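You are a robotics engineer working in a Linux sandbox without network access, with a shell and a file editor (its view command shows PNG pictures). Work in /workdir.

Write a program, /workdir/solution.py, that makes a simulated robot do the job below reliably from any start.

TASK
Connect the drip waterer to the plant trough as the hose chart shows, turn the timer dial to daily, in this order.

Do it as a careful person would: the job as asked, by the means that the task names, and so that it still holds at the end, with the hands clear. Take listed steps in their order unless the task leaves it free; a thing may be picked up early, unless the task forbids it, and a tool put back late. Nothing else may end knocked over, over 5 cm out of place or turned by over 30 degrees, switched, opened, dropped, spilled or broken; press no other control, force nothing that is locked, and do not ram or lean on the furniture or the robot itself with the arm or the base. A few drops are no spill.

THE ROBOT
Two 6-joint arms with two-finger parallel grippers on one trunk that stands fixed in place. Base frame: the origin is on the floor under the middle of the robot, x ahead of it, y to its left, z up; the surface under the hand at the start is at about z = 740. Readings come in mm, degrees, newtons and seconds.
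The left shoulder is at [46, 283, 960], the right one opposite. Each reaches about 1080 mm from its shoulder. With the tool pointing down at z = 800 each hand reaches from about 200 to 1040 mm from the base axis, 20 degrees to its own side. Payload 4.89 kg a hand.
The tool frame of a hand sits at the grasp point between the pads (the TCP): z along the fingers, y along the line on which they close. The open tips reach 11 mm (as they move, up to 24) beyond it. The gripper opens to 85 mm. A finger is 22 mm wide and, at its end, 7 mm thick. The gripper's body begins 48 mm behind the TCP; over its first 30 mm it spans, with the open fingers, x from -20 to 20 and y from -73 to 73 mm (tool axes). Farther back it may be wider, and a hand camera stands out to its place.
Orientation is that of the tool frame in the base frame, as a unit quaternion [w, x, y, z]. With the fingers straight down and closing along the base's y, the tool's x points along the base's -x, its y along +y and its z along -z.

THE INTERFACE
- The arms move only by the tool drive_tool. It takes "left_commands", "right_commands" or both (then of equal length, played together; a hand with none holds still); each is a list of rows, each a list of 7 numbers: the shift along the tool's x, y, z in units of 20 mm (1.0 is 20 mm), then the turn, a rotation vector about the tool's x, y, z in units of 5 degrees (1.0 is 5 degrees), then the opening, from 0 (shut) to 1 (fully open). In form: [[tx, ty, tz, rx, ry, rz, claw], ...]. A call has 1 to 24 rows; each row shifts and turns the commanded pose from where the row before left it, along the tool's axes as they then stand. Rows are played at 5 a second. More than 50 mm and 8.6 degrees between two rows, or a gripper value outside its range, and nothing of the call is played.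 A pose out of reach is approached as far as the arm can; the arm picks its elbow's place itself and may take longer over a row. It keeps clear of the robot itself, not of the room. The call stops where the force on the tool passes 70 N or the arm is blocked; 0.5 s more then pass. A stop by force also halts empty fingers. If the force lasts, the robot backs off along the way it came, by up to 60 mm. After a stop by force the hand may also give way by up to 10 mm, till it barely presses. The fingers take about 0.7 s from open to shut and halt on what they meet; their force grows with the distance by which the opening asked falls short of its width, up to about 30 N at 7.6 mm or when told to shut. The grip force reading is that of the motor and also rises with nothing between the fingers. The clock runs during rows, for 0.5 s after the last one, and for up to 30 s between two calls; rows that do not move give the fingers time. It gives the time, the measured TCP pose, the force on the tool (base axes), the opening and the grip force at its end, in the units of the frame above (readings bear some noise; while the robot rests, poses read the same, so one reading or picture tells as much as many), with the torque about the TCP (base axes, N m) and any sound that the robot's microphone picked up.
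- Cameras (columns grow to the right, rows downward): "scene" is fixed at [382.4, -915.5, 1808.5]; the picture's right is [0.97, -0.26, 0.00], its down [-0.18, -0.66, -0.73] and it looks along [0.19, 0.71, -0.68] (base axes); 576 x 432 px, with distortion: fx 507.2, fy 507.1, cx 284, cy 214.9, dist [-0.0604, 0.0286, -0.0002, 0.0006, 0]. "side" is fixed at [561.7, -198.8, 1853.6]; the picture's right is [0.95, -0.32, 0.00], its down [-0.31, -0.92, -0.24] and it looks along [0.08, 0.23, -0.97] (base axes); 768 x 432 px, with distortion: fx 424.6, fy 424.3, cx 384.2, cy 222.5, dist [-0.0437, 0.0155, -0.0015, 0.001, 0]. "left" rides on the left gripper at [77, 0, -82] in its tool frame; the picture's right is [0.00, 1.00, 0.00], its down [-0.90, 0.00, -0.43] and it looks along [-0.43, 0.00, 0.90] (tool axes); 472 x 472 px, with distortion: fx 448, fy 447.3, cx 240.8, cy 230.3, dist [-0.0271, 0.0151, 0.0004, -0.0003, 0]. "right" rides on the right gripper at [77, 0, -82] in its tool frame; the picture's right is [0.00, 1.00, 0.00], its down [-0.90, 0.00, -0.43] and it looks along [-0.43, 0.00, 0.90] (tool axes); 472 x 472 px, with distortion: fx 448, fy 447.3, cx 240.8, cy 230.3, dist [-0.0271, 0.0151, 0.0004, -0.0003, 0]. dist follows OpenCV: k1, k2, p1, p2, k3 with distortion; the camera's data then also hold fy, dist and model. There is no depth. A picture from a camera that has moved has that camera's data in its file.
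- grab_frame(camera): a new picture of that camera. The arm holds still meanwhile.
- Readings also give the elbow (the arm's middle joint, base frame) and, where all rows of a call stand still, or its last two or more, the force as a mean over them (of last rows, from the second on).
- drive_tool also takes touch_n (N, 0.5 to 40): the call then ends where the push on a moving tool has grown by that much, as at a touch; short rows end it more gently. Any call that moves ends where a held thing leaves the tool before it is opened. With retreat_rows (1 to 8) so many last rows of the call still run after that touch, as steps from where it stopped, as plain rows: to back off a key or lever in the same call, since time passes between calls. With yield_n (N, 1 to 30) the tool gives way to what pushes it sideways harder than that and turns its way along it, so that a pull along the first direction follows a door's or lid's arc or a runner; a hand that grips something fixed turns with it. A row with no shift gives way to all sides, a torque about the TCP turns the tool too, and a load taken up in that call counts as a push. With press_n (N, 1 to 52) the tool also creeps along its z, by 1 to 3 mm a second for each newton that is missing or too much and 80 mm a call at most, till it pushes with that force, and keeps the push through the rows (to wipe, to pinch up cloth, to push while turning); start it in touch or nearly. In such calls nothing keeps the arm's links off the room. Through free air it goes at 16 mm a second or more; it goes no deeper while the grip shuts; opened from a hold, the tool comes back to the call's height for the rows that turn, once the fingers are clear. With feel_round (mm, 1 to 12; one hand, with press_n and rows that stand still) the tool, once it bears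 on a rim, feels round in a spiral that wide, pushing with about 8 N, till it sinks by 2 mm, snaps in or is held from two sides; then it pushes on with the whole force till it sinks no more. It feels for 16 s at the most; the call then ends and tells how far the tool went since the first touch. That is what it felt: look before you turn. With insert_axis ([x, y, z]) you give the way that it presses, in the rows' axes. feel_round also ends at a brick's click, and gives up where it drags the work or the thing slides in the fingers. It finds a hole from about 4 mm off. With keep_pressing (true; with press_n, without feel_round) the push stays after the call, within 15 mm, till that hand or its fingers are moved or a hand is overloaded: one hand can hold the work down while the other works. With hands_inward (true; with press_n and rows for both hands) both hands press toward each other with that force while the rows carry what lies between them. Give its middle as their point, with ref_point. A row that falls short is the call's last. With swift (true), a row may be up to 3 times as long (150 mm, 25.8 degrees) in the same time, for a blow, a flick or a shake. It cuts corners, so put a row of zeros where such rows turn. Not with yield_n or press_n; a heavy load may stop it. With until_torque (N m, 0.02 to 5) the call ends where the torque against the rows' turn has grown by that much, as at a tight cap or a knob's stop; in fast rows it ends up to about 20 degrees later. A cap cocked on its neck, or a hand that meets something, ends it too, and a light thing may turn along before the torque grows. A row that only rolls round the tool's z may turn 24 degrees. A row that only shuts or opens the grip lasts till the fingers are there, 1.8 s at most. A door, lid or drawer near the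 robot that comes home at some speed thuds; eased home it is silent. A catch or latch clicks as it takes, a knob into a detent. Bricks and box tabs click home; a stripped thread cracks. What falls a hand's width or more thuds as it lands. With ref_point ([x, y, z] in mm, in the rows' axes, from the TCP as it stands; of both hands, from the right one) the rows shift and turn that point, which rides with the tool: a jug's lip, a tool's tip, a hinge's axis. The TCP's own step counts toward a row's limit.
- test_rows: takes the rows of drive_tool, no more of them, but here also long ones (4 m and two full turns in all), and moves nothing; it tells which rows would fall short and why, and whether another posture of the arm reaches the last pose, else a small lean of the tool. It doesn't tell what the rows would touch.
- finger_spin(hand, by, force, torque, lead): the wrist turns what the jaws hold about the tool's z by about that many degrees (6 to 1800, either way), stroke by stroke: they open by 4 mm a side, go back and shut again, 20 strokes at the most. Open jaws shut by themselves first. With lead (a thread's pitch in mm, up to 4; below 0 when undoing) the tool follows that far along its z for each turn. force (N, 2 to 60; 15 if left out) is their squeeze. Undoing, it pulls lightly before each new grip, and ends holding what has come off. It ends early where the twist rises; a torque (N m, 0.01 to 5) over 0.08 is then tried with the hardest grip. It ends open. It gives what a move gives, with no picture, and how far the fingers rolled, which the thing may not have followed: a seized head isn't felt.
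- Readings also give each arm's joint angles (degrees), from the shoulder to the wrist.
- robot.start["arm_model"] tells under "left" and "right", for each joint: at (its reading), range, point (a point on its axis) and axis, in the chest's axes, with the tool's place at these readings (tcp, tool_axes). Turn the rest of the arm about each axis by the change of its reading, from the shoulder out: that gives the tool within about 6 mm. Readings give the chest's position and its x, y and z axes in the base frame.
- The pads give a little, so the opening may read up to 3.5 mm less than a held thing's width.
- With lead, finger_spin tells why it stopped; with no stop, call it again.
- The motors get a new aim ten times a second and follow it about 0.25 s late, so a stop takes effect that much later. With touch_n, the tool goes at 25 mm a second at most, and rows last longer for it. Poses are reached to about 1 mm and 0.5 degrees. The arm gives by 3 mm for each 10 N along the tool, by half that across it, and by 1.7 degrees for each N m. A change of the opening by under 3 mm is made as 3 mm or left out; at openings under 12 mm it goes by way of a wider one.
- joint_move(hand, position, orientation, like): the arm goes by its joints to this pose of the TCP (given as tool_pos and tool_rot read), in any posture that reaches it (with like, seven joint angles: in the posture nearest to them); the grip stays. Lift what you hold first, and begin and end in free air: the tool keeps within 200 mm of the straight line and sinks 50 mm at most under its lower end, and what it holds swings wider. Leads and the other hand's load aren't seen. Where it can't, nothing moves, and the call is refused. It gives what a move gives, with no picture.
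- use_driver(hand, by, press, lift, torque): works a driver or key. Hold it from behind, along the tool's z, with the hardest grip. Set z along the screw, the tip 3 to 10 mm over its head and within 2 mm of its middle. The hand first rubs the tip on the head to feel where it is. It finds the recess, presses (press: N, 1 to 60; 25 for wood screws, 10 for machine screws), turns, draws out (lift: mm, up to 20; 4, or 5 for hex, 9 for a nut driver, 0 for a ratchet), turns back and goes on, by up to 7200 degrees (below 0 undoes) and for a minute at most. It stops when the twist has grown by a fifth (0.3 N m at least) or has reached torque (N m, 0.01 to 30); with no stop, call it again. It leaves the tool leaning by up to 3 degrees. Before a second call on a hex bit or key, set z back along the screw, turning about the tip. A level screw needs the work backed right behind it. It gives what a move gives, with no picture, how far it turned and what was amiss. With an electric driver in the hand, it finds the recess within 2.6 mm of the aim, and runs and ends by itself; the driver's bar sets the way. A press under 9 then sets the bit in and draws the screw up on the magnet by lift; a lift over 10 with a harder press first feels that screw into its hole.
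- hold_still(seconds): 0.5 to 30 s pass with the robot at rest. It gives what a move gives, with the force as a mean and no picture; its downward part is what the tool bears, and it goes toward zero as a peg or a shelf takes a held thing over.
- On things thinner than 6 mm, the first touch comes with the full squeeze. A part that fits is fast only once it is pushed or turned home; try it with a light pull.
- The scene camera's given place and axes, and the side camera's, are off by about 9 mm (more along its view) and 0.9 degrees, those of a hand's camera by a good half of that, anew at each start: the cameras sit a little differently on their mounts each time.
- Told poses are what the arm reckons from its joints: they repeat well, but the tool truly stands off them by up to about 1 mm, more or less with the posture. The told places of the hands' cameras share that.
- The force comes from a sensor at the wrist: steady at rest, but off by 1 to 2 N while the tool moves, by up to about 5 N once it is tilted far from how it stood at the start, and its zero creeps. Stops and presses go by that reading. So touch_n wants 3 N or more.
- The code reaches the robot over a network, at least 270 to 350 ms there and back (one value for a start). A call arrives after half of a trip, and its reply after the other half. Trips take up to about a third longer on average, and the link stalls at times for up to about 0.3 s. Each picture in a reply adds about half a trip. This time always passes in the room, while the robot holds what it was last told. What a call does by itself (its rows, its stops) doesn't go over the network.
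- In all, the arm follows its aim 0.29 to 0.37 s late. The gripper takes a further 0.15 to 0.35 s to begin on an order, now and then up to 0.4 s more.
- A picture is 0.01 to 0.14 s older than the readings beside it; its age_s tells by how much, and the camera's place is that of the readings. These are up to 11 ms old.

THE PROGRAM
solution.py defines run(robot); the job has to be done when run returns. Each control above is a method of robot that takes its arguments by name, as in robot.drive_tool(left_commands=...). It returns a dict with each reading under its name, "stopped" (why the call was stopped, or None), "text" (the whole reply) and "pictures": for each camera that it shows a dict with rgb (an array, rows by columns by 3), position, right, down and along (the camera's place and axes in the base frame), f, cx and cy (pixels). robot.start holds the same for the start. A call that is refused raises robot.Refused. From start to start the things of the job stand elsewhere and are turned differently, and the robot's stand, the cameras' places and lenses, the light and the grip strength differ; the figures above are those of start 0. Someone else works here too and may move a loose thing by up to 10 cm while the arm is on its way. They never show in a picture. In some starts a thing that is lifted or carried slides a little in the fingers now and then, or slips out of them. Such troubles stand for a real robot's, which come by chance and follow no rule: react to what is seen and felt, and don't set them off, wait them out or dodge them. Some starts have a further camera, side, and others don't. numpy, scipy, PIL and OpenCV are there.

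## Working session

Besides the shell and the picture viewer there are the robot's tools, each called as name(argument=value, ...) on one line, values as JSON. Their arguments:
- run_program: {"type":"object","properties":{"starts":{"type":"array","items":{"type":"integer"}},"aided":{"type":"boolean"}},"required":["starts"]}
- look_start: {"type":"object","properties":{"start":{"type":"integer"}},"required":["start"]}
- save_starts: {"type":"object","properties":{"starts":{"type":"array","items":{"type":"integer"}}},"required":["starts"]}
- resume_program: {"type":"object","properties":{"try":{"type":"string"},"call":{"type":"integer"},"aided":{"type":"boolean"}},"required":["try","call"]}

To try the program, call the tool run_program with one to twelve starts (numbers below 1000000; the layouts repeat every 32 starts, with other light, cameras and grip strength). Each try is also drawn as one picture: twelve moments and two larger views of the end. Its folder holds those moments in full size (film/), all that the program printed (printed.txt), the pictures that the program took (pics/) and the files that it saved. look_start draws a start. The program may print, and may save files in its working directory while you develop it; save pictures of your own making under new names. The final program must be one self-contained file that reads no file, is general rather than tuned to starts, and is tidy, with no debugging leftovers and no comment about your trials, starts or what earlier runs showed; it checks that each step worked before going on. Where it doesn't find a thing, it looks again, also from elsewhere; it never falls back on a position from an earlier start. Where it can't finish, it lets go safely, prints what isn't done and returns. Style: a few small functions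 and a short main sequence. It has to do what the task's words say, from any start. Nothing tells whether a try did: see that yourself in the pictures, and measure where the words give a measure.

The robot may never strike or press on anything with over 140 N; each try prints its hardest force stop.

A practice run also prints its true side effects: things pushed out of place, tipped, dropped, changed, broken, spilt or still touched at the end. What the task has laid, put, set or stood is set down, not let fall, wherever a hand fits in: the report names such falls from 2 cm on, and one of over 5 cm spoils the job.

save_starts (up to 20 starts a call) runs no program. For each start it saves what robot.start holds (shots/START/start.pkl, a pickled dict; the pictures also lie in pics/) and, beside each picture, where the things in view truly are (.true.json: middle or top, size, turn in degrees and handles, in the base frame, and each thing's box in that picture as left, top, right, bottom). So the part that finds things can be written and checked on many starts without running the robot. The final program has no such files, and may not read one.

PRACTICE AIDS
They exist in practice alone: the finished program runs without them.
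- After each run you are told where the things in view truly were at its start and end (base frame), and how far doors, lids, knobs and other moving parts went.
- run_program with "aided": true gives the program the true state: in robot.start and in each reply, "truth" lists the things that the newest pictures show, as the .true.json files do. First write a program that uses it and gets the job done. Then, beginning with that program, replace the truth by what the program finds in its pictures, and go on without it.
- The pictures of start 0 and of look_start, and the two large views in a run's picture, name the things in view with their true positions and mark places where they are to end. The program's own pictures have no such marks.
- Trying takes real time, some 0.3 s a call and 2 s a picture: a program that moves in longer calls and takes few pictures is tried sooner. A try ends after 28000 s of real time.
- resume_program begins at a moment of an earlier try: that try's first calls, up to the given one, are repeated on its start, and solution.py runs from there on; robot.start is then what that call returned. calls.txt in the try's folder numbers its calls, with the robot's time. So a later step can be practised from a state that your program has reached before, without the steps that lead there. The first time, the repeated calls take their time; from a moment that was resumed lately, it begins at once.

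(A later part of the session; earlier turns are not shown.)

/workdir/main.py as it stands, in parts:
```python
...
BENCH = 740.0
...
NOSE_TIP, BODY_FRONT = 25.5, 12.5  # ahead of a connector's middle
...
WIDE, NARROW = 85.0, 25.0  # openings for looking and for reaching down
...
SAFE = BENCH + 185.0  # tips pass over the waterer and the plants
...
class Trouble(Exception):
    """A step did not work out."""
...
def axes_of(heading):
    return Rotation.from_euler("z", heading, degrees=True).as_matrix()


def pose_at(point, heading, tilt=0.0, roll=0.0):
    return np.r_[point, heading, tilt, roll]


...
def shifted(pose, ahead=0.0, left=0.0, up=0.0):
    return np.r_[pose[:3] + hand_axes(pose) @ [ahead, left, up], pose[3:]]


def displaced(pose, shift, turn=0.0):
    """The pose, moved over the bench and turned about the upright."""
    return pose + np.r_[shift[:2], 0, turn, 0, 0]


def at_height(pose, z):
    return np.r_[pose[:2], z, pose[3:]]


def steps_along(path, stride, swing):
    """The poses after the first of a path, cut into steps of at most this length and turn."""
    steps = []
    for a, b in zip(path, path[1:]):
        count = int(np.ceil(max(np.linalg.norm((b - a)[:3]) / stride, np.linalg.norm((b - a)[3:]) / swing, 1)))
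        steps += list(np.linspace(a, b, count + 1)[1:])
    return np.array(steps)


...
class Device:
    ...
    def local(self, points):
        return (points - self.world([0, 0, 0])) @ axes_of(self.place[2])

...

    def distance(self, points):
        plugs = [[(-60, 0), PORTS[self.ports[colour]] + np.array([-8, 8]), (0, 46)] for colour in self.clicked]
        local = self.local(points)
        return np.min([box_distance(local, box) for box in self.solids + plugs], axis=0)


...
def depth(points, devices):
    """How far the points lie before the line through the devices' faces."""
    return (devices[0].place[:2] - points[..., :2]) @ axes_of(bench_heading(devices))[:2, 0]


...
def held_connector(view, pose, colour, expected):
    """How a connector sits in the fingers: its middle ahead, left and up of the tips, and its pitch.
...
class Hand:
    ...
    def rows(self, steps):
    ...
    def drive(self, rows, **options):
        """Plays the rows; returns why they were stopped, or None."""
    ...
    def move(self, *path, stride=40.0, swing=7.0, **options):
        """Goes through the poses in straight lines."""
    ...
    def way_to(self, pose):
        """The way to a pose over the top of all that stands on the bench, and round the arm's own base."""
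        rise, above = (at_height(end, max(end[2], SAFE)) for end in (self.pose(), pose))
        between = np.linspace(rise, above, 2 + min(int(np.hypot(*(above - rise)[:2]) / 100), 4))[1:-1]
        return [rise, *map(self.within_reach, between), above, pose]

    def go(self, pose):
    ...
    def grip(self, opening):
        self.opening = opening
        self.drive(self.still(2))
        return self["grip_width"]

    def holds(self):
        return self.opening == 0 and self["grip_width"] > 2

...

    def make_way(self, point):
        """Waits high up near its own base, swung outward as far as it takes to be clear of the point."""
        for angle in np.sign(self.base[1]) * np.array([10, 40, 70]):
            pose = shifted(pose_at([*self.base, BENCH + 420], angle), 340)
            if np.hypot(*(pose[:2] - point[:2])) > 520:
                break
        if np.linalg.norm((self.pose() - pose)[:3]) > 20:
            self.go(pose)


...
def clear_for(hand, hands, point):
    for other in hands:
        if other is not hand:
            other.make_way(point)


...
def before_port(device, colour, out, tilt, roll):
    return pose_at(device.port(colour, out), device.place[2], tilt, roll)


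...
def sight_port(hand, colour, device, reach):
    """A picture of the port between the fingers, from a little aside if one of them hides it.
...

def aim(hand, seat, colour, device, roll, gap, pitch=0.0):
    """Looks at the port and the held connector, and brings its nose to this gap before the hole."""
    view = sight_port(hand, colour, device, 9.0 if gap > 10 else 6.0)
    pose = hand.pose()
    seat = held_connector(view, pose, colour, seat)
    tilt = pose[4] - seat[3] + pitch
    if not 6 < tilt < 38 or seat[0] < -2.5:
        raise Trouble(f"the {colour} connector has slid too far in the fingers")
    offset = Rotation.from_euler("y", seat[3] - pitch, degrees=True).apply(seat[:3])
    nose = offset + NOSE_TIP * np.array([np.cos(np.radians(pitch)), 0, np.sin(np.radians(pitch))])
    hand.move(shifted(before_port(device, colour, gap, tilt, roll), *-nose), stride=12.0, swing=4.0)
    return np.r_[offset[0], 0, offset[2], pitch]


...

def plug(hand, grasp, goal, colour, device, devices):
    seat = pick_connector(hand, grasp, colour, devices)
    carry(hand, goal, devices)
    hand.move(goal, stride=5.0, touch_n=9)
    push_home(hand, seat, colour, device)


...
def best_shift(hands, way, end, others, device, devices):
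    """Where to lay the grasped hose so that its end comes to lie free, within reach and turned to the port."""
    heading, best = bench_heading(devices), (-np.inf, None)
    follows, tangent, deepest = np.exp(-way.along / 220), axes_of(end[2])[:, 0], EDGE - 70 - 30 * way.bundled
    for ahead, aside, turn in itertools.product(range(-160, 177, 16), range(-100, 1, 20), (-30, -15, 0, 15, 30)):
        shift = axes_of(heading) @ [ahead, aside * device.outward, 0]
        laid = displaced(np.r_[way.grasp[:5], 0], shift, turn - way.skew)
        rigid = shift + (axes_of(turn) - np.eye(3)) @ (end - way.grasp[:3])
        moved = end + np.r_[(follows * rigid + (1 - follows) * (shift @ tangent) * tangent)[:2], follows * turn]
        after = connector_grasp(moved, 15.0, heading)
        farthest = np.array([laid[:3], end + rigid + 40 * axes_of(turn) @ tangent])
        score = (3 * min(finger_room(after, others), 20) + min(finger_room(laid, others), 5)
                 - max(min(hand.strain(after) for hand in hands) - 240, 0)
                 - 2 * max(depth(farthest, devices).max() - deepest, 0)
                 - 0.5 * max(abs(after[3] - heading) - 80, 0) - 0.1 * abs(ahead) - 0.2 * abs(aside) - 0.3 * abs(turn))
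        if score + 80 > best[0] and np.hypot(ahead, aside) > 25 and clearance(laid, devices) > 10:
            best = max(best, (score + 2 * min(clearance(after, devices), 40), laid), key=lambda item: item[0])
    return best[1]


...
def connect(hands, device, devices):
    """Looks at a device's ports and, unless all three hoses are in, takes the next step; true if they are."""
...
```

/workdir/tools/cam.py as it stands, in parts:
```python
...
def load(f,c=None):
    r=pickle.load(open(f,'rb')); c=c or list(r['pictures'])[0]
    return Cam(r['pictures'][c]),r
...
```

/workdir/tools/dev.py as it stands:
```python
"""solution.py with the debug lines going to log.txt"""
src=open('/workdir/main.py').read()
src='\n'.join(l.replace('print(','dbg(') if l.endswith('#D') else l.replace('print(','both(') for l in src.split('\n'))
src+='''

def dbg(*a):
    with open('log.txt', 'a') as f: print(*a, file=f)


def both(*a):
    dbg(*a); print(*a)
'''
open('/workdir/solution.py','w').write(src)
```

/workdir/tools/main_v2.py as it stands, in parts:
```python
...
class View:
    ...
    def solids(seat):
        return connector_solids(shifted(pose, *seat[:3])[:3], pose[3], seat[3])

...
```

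resume_program(try="029_start1025", call=71)

```text
start 1025: the program ran to its end; ended at 181 s after 14 calls; force stops 0; side effects: none; picture: runs/032_start1025/film.png
truly, at the start (base frame, mm): yellow hose middle [572.0, 119.0, 744.0]; yellow connector middle [404.0, 354.0, 747.0], turned 26.0 degrees; yellow connector middle [726.0, -126.0, 747.0], turned 11.0 degrees; red hose middle [547.0, 19.0, 744.0]; red connector middle [335.0, 214.0, 747.0], turned 40.0 degrees; red connector middle [759.0, -178.0, 747.0], turned 32.0 degrees; blue hose middle [610.0, 63.0, 753.0]; blue connector middle [368.0, 220.0, 747.0], turned -127.0 degrees; blue connector middle [845.0, -102.0, 747.0], turned 52.0 degrees; timer dial middle [571.0, 307.0, 879.0], turned to 0.0 degrees (shut 0.0, open 180.0); drip waterer middle [598.0, 307.0, 805.0], turned -27.0 degrees; hose chart middle [843.0, 408.0, 873.0], turned -48.0 degrees
truly, at the end (base frame, mm): yellow hose middle [519.0, 117.0, 747.0]; yellow connector middle [305.0, 309.0, 748.0], turned 48.0 degrees; yellow connector middle [715.0, -93.0, 748.0], turned -143.0 degrees; red hose middle [561.0, 49.0, 745.0]; red connector middle [372.0, 267.0, 747.0], turned 55.0 degrees; red connector middle [749.0, -169.0, 747.0], turned 34.0 degrees; blue hose middle [610.0, 63.0, 753.0]; blue connector middle [368.0, 221.0, 747.0], turned -128.0 degrees; blue connector middle [845.0, -102.0, 747.0], turned 53.0 degrees; timer dial middle [571.0, 307.0, 879.0], turned to 0.0 degrees (shut 0.0, open 180.0)
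truly, parts that move: timer dial turns from 0 (shut) to 180 (open) degrees: 0 at the start, 0 to 0 on the way, 0 at the end
[ 177.  740. 1157.   70.   -0.    0.] [304. 307. 924. 136.  -0.  -0.] [-93.  -23.5   0.  102.6  78.7  90.1 -23.1] [ 61.4  40.3   0.   63.7 104.   90.1 -74.9] [  76.1  251.1 1349.9] [ 185.1 -175.1 1283.8]
park right hand would fall short: row 2, 3, 4, 5, 6, 7 (row 2: the arm would meet the other arm; short by 160.0 mm and 28.0 degrees; another posture of the arm reaches the last pose)
x every row is in reach
x then park every row is in reach
-y every row is in reach
-y then park every row is in reach
x-y every row is in reach
x-y then park every row is in reach
turn right hand would fall short: row 2, 3 (row 2: the arm would meet the other arm; short by 0.0 mm and 30.0 degrees; another posture of the arm reaches the last pose)
up right hand would fall short: row 1 (row 1: the arm would meet the other arm; short by 233.0 mm and 0.0 degrees; no clear posture reaches the last pose from here)
no turn right hand would fall short: row 1 (row 1: the arm would meet the other arm; short by 818.0 mm and 0.0 degrees; another posture of the arm reaches the last pose)
left 40 left hand would fall short: row 2, 3, 4 (row 2: the arm would meet the other arm; short by 54.0 mm and 9.0 degrees; another posture of the arm reaches the last pose)
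left 90 left hand would fall short: row 2, 3, 4 (row 2: the arm would meet the other arm; short by 52.0 mm and 9.0 degrees; another posture of the arm reaches the last pose)
clock: 181.0
left_tool_pos: [176.9, 740.1, 1181.4]
left_tool_rot: [-0.003, -0.573, 0.82, -0.002]
left_wrist_force: [0.4, -0.4, -0.5]
left_ft_torque: [0.07, 0.06, -0.02]
left_grip_width: 85.2
left_grip_force: 0.1
left_joint angles: [-93.0, -23.5, 0.0, 102.6, 78.7, 90.1, -23.1]
left_elbow: [76.1, 251.1, 1349.9]
right_tool_pos: [394.9, -478.8, 1184.4]
right_tool_rot: [0.002, 0.089, 0.996, 0.001]
right_wrist_force: [0.5, 0.2, -0.3]
right_ft_torque: [-0.05, 0.08, 0.02]
right_grip_width: 25.7
right_grip_force: 0.0
right_joint angles: [-33.3, -23.9, 0.0, 102.5, 78.7, 89.8, -23.2]
right_elbow: [-79.9, -320.0, 1349.1]
chest position: [-0.1, -0.0, 959.8]
chest axes: [[1.0, -0.0001, 0.0], [0.0001, 1.0,
```

```bash
cd /workdir && cat runs/032_start1025/printed.txt | cut -c1-260 | head -40
```

```text
[ 177.  740. 1157.   70.   -0.    0.] [304. 307. 924. 136.  -0.  -0.] [-93.  -23.5   0.  102.6  78.7  90.1 -23.1] [ 61.4  40.3   0.   63.7 104.   90.1 -74.9] [  76.1  251.1 1349.9] [ 185.1 -175.1 1283.8]
park right hand would fall short: row 2, 3, 4, 5, 6, 7 (row 2: the arm would meet the other arm; short by 160.0 mm and 28.0 degrees; another posture of the arm reaches the last pose)
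x every row is in reach
x then park every row is in reach
-y every row is in reach
-y then park every row is in reach
x-y every row is in reach
x-y then park every row is in reach
turn right hand would fall short: row 2, 3 (row 2: the arm would meet the other arm; short by 0.0 mm and 30.0 degrees; another posture of the arm reaches the last pose)
up right hand would fall short: row 1 (row 1: the arm would meet the other arm; short by 233.0 mm and 0.0 degrees; no clear posture reaches the last pose from here)
no turn right hand would fall short: row 1 (row 1: the arm would meet the other arm; short by 818.0 mm and 0.0 degrees; another posture of the arm reaches the last pose)
left 40 left hand would fall short: row 2, 3, 4 (row 2: the arm would meet the other arm; short by 54.0 mm and 9.0 degrees; another posture of the arm reaches the last pose)
left 90 left hand would fall short: row 2, 3, 4 (row 2: the arm would meet the other arm; short by 52.0 mm and 9.0 degrees; another posture of the arm reaches the last pose)
clock: 181.0
left_tool_pos: [176.9, 740.1, 1181.4]
left_tool_rot: [-0.003, -0.573, 0.82, -0.002]
left_wrist_force: [0.4, -0.4, -0.5]
left_ft_torque: [0.07, 0.06, -0.02]
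left_grip_width: 85.2
left_grip_force: 0.1
left_joint angles: [-93.0, -23.5, 0.0, 102.6, 78.7, 90.1, -23.1]
left_elbow: [76.1, 251.1, 1349.9]
right_tool_pos: [394.9, -478.8, 1184.4]
right_tool_rot: [0.002, 0.089, 0.996, 0.001]
right_wrist_force: [0.5, 0.2, -0.3]
right_ft_torque: [-0.05, 0.08, 0.02]
right_grip_width: 25.7
right_grip_force: 0.0
right_joint angles: [-33.3, -23.9, 0.0, 102.5, 78.7, 89.8, -23.2]
right_elbow: [-79.9, -320.0, 1349.1]
chest position: [-0.1, -0.0, 959.8]
chest axes: [[1.0, -0.0001, 0.0], [0.0001, 1.0,
```

```bash
cd /workdir && ls shots | wc -l; python3 - <<'EOF'
import json,glob,numpy as np
np.set_printoptions(precision=0,suppress=True,linewidth=200)
for s in range(32):
    things={}
    cons=[]
    for f in glob.glob(f'shots/{s}/pics/*.true.json'):
        t=json.load(open(f)); t=t if isinstance(t,list) else t.get('things',t)
        for x in t:
            if 'connector' in x['name']:
                c=tuple(x['centre'][:2])
                if c not in cons: cons.append(c)
            else: things[x['name']]=x
    if 'drip waterer' not in things or 'plant trough' not in things: print(s,'?'); continue
    w,t=(np.array(things[n]['centre'][:2]) for n in ('drip waterer','plant trough'))
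    u=(w-t)/np.linalg.norm(w-t); c=np.array(cons)
    a=np.sort((c-w)@u)[::-1][:3]; b=np.sort((t-c)@u)[::-1][:3]
    print(s,a,b,end=' | ' if s%3<2 else '\n')
EOF
```

```text
32
0 ?
1 ?
2 ?
3 [160. 120.  75.] [193. 149. 107.] | 4 ?
5 ?
6 ?
7 ?
8 ?
9 ?
10 ?
11 ?
12 ?
13 ?
14 ?
15 ?
16 ?
17 ?
18 ?
19 [189. 165.  21.] [278. 138. 111.] | 20 ?
21 ?
22 ?
23 ?
24 ?
25 ?
26 [202. 189.  55.] [226.  95.  89.]
27 ?
28 ?
29 [36. 19.  7.] [261. 248. 215.]
30 ?
31 ?
```

```bash
cd /workdir && python3 - <<'EOF'
import re,glob,numpy as np
res={'waterer':[],'trough':[]}
for f in sorted(glob.glob('runs/02[2-5]_start*/log.txt')):
    t=open(f).read()
    cal={m[0]:np.array([float(x) for x in m[1].split()])[6:] for m in re.findall(r'CALIB (\w+) \[([^\]]*)\]',t)}
    w,tr=cal['left'][:2],cal['right'][:2]; u=(w-tr)/np.linalg.norm(w-tr)
    dev=None
    for l in t.split('\n'):
        if l.startswith('SURVEY'): dev=l.split()[1]
        m=re.search(r'^   connector \[([^\]]*)\]',l)
        if m:
            e=np.array(m[1].split(),float)[:2]
            o=(e-w)@u if dev=='waterer' else (tr-e)@u
            res[dev].append((round(o),f[5:-8]))
for k,v in res.items():
    best={}
    for o,f in v: best[f]=max(best.get(f,-999),o)
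    print(k,sorted(best.values()))
EOF
```

```text
waterer [55, 59, 123, 123, 123, 124, 126, 128, 148, 150, 155, 165, 165, 166, 169, 169, 172, 174, 179, 179, 179, 184, 185, 189, 189, 191, 197, 198, 203, 211, 211, 213, 214, 214, 215, 218, 219, 219, 219, 219, 232, 235, 358, 359]
trough [158, 189, 189, 192, 196, 196, 198, 203, 207, 208, 209, 213, 214, 216, 216, 217, 218, 223, 224, 226, 227, 227, 228, 230, 231, 239, 244, 246, 247, 253, 259, 262, 263, 266, 272, 272, 274, 278, 278, 278, 281, 281, 293]
```

```bash
cd /workdir && python3 - <<'EOF'
s=open('main.py').read()
def rep(a,b):
    global s
    assert s.count(a)==1,(s.count(a),a)
    s=s.replace(a,b)
rep('''        """The way to a pose over the top of all that stands on the bench, and round the arm's own base."""
        rise, above = (at_height(end, max(end[2], SAFE)) for end in (self.pose(), pose))
        between = np.linspace(rise, above, 2 + min(int(np.hypot(*(above - rise)[:2]) / 100), 4))[1:-1]
        return [rise, *map(self.within_reach, between), above, pose]
''','''        """The way to a pose over the top of all that stands on the bench, and round the arms' bases."""
        rise, above = (at_height(end, max(end[2], SAFE)) for end in (self.pose(), pose))
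        leave, arrive = (kept_off(end, self.base * [1, -1], 400.0) for end in (rise, above))
        between = np.linspace(leave, arrive, 2 + min(int(np.hypot(*(arrive - leave)[:2]) / 100), 4))[1:-1]
        return [rise, leave, *map(self.within_reach, between), arrive, above, pose]
''')
rep('''def steps_along(path, stride, swing):
    """The poses after the first of a path, cut into steps of at most this length and turn."""
    steps = []
    for a, b in zip(path, path[1:]):
        count = int(np.ceil(max(np.linalg.norm((b - a)[:3]) / stride, np.linalg.norm((b - a)[3:]) / swing, 1)))
        steps += list(np.linspace(a, b, count + 1)[1:])
    return np.array(steps)
''','''def kept_off(pose, point, least):
    """The pose, moved away from the point if it is nearer than this."""
    offset = pose[:2] - point
    return displaced(pose, offset * max(least / np.hypot(*offset) - 1, 0))


def steps_along(path, stride, swing):
    """The poses after the first of a path, cut into steps of at most this length and turn."""
    steps = []
    for a, b in zip(path, path[1:]):
        count = int(np.ceil(max(np.linalg.norm((b - a)[:3]) / stride, np.linalg.norm((b - a)[3:]) / swing)))
        steps += list(np.linspace(a, b, count + 1)[1:])
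    return np.array(steps or path[-1:])
''')
rep('''    def make_way(self, point):
        """Waits high up near its own base, swung outward as far as it takes to be clear of the point."""
        for angle in np.sign(self.base[1]) * np.array([10, 40, 70]):
            pose = shifted(pose_at([*self.base, BENCH + 420], angle), 340)
            if np.hypot(*(pose[:2] - point[:2])) > 520:
''','''    def make_way(self, *points):
        """Waits high up near its own base, swung outward as far as it takes to be clear of the points."""
        for angle in np.sign(self.base[1]) * np.array([10, 40, 70]):
            pose = shifted(pose_at([*self.base, BENCH + 420], angle), 340)
            if all(np.hypot(*(pose[:2] - point[:2])) > 520 for point in points):
''')
rep("other.make_way(point)","other.make_way(point, hand.pose())")
rep('''                 - 2 * max(depth(farthest, devices).max() - deepest, 0)
''','''                 - 2 * max(depth(farthest, devices).max() - deepest, 0) - max(device.beside(after[:3]) - 125, 0)
''')
rep('''    def distance(self, points):
''','''    def beside(self, point):
        """How far a point lies outward of the device's side."""
        return self.local(point)[1] * self.outward - self.solids[0][1][1]

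    def distance(self, points):
''')
a=s.index("def aim(hand"); b=s.index("def plug(hand")
s=s[:a]+'''def aim(hand, seat, colour, device, reach, pitch=0.0):
    """Looks at the port and the held connector; returns its seat in the pose that puts its nose to the hole."""
    view = sight_port(hand, colour, device, reach)
    pose = hand.pose()
    seat = held_connector(view, pose, colour, seat)
    tilt = pose[4] - seat[3] + pitch
    if not 6 < tilt < 38 or seat[0] < -2.5:
        raise Trouble(f"the {colour} connector has slid too far in the fingers")
    offset = Rotation.from_euler("y", seat[3] - pitch, degrees=True).apply(seat[:3])
    nose = offset + NOSE_TIP * np.array([np.cos(np.radians(pitch)), 0, np.sin(np.radians(pitch))])
    return np.r_[offset[0], 0, offset[2], pitch], shifted(before_port(device, colour, 0, tilt, pose[5]), *-nose)


def advance(hand, mouth, depths, force):
    """Goes slowly till the nose is at these depths in the hole or bears this force; returns the depth it got to."""
    path = [hand.pose(), *(shifted(mouth, depth) for depth in depths)]
    hand.drive(hand.rows(steps_along(path, 1.2, 1.0)), touch_n=force)
    return (hand.pose() - mouth)[:3] @ axes_of(mouth[3])[:, 0]


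def push_home(hand, seat, colour, device):
    """Feels the nose into the hole and pushes till it clicks; where it misses or jams, draws back and aims anew."""
    seat, mouth = aim(hand, seat, colour, device, 9.0)
    for pitch, force in ((0, 19), (0, 21), (2, 22), (-2, 22), (0, 24)):
        hand.move(shifted(mouth, -16), stride=12.0, swing=4.0)
        seat, mouth = aim(hand, seat, colour, device, 6.0, pitch)
        got = advance(hand, mouth, (-8, 1), 7)
        print('   FEEL', round(got, 1), hand['wrist_force'])  #D
        if got < -2.5:  # it sits farther out along the camera's line of sight than it seemed
            seat -= got * np.array([1, 0, -0.45, 0])
        elif advance(hand, mouth, (18,), force) > 8 and "heard" in hand.reading and hand.holds():
            print('   PUSH', colour, device.name, pitch, force, 'tilt', mouth[4:].round(1), 'snap', ((hand.pose() - mouth)[:3] @ axes_of(mouth[3])).round(1), hand['wrist_force'])  #D
            device.clicked.add(colour)
            hand.grip(NARROW)
            return hand.move(shifted(hand.pose(), -15, up=45), stride=15.0)
        print('   PUSH', colour, device.name, pitch, force, 'tilt', mouth[4:].round(1), 'NONE', ((hand.pose() - mouth)[:3] @ axes_of(mouth[3])).round(1), hand['wrist_force'])  #D
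        hand.drive(hand.rows(steps_along([hand.pose(), shifted(mouth, -16)], 4.0, 4.0)))
    raise Trouble(f"the {colour} connector did not click into the {device.name}")


'''+s[b:]
open('main.py','w').write(s)
EOF
grep -n "depth" main.py | head -30
```

```text
198:def depth(points, devices):
389:    behind = depth(view.cast(np.c_[columns, rows], BENCH), devices) < -130
959:def advance(hand, mouth, depths, force):
960:    """Goes slowly till the nose is at these depths in the hole or bears this force; returns the depth it got to."""
961:    path = [hand.pose(), *(shifted(mouth, depth) for depth in depths)]
1064:                 - 2 * max(depth(farthest, devices).max() - deepest, 0) - max(device.beside(after[:3]) - 125, 0)
1092:    beyond = depth(hose.points, devices) > EDGE - 25
1103:        points = points[depth(points, devices) < EDGE - 15 * (device.misses[colour] % 5)]
1115:    heading, out = bench_heading(devices), max(depth(way.grasp, devices), 150)
1172:    if depth(hose.end, devices) > EDGE - 35:
1173:        return -depth(hose.end, devices)
1176:        return -depth(hose.points[outer] if outer.any() else hose.end, devices).mean()
```

```bash
cd /workdir && python3 - <<'EOF'
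s=open('main.py').read()
def rep(a,b):
    global s
    assert s.count(a)==1,(s.count(a),a)
    s=s.replace(a,b)
a=s.index("def advance(hand"); b=s.index("def plug(hand")
s=s[:a]+'''def advance(hand, mouth, force, *path):
    """Follows the path slowly till the hand bears this force; returns how far the nose has got into the hole."""
    hand.drive(hand.rows(steps_along([hand.pose(), *path], 1.2, 1.0)), touch_n=force)
    return (hand.pose() - mouth)[:3] @ axes_of(mouth[3])[:, 0]


def push_home(hand, seat, colour, device):
    """Feels the nose into the hole and pushes till it clicks; where it misses or jams, draws back and aims anew."""
    seat, mouth = aim(hand, seat, colour, device, 9.0)
    for pitch, force in ((0, 19), (0, 21), (2, 22), (-2, 22), (0, 24)):
        hand.move(shifted(mouth, -16), stride=12.0, swing=4.0)
        seat, mouth = aim(hand, seat, colour, device, 6.0, pitch)
        got = advance(hand, mouth, 7, shifted(mouth, -8), shifted(mouth, 1))
        print('   FEEL', round(got, 1), hand['wrist_force'])  #D
        if got < -2.5:  # it sits farther out along the camera's line of sight than it seemed
            seat -= got * np.array([1, 0, -0.45, 0])
        else:
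            got = advance(hand, mouth, force, shifted(hand.pose(), 17))
        print('   PUSH', colour, device.name, pitch, force, 'tilt', mouth[4:].round(1), hand.reading.get('heard'), ((hand.pose() - mouth)[:3] @ axes_of(mouth[3])).round(1), hand['wrist_force'])  #D
        if got > 8 and "heard" in hand.reading and hand.holds():
            device.clicked.add(colour)
            hand.grip(NARROW)
            return hand.move(shifted(hand.pose(), -15, up=45), stride=15.0)
        hand.drive(hand.rows(steps_along([hand.pose(), shifted(mouth, -16)], 4.0, 4.0)))
    raise Trouble(f"the {colour} connector did not click into the {device.name}")


'''+s[b:]
open('main.py','w').write(s)
EOF
cat > /tmp/b2.py <<'EOF'
    waterer.clicked = {'yellow', 'blue'}
    def dbg(*a):
        with open('log.txt', 'a') as f: __builtins__['print'](*a, file=f) if isinstance(__builtins__, dict) else __builtins__.print(*a, file=f)
    globals()['print'] = dbg
    push_home(hands[1], np.array([2.4, 0, 3.6, 0]), 'red', waterer)
    connect(hands, waterer, devices)
EOF
python3 tools/mkresume.py 029_start1049 /tmp/b2.py
```

```text
(no output)
```

resume_program(try="029_start1049", call=223)

```text
start 1049: the program ran to its end; ended at 593 s after 16 calls; force stops 0; side effects: none; picture: runs/033_start1049/film.png
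truly, at the start (base frame, mm): yellow hose middle [430.0, -302.0, 744.0]; yellow connector middle [472.0, -16.0, 747.0], turned -19.0 degrees; yellow connector middle [389.0, -587.0, 747.0], turned -16.0 degrees; red hose middle [386.0, -361.0, 744.0]; red connector middle [431.0, -76.0, 747.0], turned -13.0 degrees; red connector middle [342.0, -646.0, 747.0], turned -16.0 degrees; blue hose middle [480.0, -449.0, 744.0]; blue connector middle [481.0, -161.0, 747.0], turned -12.0 degrees; blue connector middle [489.0, -737.0, 747.0], turned -9.0 degrees; timer dial middle [603.0, -207.0, 879.0], turned to 0.0 degrees (shut 0.0, open 180.0); plant trough middle [566.0, -511.0, 815.0], turned -91.0 degrees
truly, at the end (base frame, mm): yellow hose middle [408.0, -372.0, 750.0]; yellow connector middle [546.0, -174.0, 778.0], turned 123.0 degrees; yellow connector middle [415.0, -648.0, 747.0], turned 5.0 degrees; red hose middle [361.0, -389.0, 751.0]; red connector middle [552.0, -235.0, 778.0], turned -100.0 degrees; red connector middle [347.0, -645.0, 747.0], turned 18.0 degrees; blue hose middle [445.0, -484.0, 750.0]; blue connector middle [557.0, -297.0, 778.0], turned 96.0 degrees; blue connector middle [530.0, -736.0, 748.0], turned 35.0 degrees; timer dial middle [603.0, -207.0, 879.0], turned to 0.0 degrees (shut 0.0, open 180.0); drip waterer middle [618.0, -229.0, 805.0], turned -85.0 degrees
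truly, parts that move: timer dial turns from 0 (shut) to 180 (open) degrees: 0 at the start, 0 to 0 on the way, 0 at the end
```

```bash
cd /workdir && cat runs/033_start1049/log.txt | cut -c1-200 | head -40
```

```text
   hole MID 0.99 0.25 [-1.6 -0.4]
   held red expected [2.4 0.  3.6 0. ] seat [ 2.3 -1.4  3.5 -7.6] 0.8 0.29 0.83
   hole MID 0.97 0.1 [0. 0.]
   held red expected [1.8 0.  3.8 0. ] seat [ 1.9 -1.4  3.7  0.3] 0.78 0.34 0.8
       571.5 right [ 526.6 -237.1  773.5    4.7   22.3   -0.2] [2.  0.8 0.5] ["stopped in row 12 (right hand): the force on the tool changed by as much as was asked; the commanded pose now lies on the
   FEEL -8.2 [2.  0.8 0.5]
   PUSH red waterer 0 19 tilt [22.1 -0.2] None [-8.2  0.2 -0.9] [2.  0.8 0.5]
   hole MID 0.97 0.06 [ 0.  -0.4]
   held red expected [10.1  0.  -0.   0. ] seat [ 8.2 -1.  -0.1  2.4] 0.78 0.36 0.82
   FEEL 0.7 [1.4 1.5 1.2]
   PUSH red waterer 0 21 tilt [19.8 -0.6] snap [11.7  0.4  0.1] [-16.4  -2.1   5. ]
SURVEY waterer {'blue', 'red', 'yellow'} 587.5
   locate waterer [ 562.4 -234.2    5.2   -2.2] moved [0.9 1.3 0.2] 1.0 626
   in_port yellow True 0.91
   in_port red True 0.88
   in_port blue True 0.89
```

```bash
cd /workdir && python3 tools/scr.py && python3 -m py_compile solution.py && cat tools/log.sh
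```

```text
#!/bin/bash
f=$(ls $1/log.txt $1/*/log.txt $1/printed.txt 2>/dev/null | grep log.txt | head -1); f=${f:-$1/printed.txt}
grep -v -e 'stopped in row .*changed by as much' -e '^   hole' -e '^   held' -e in_port -e '^   connector' "$f" | sed -e "s/; the commanded pose is now the measured one//" | cut -c1-${2:-190}
```

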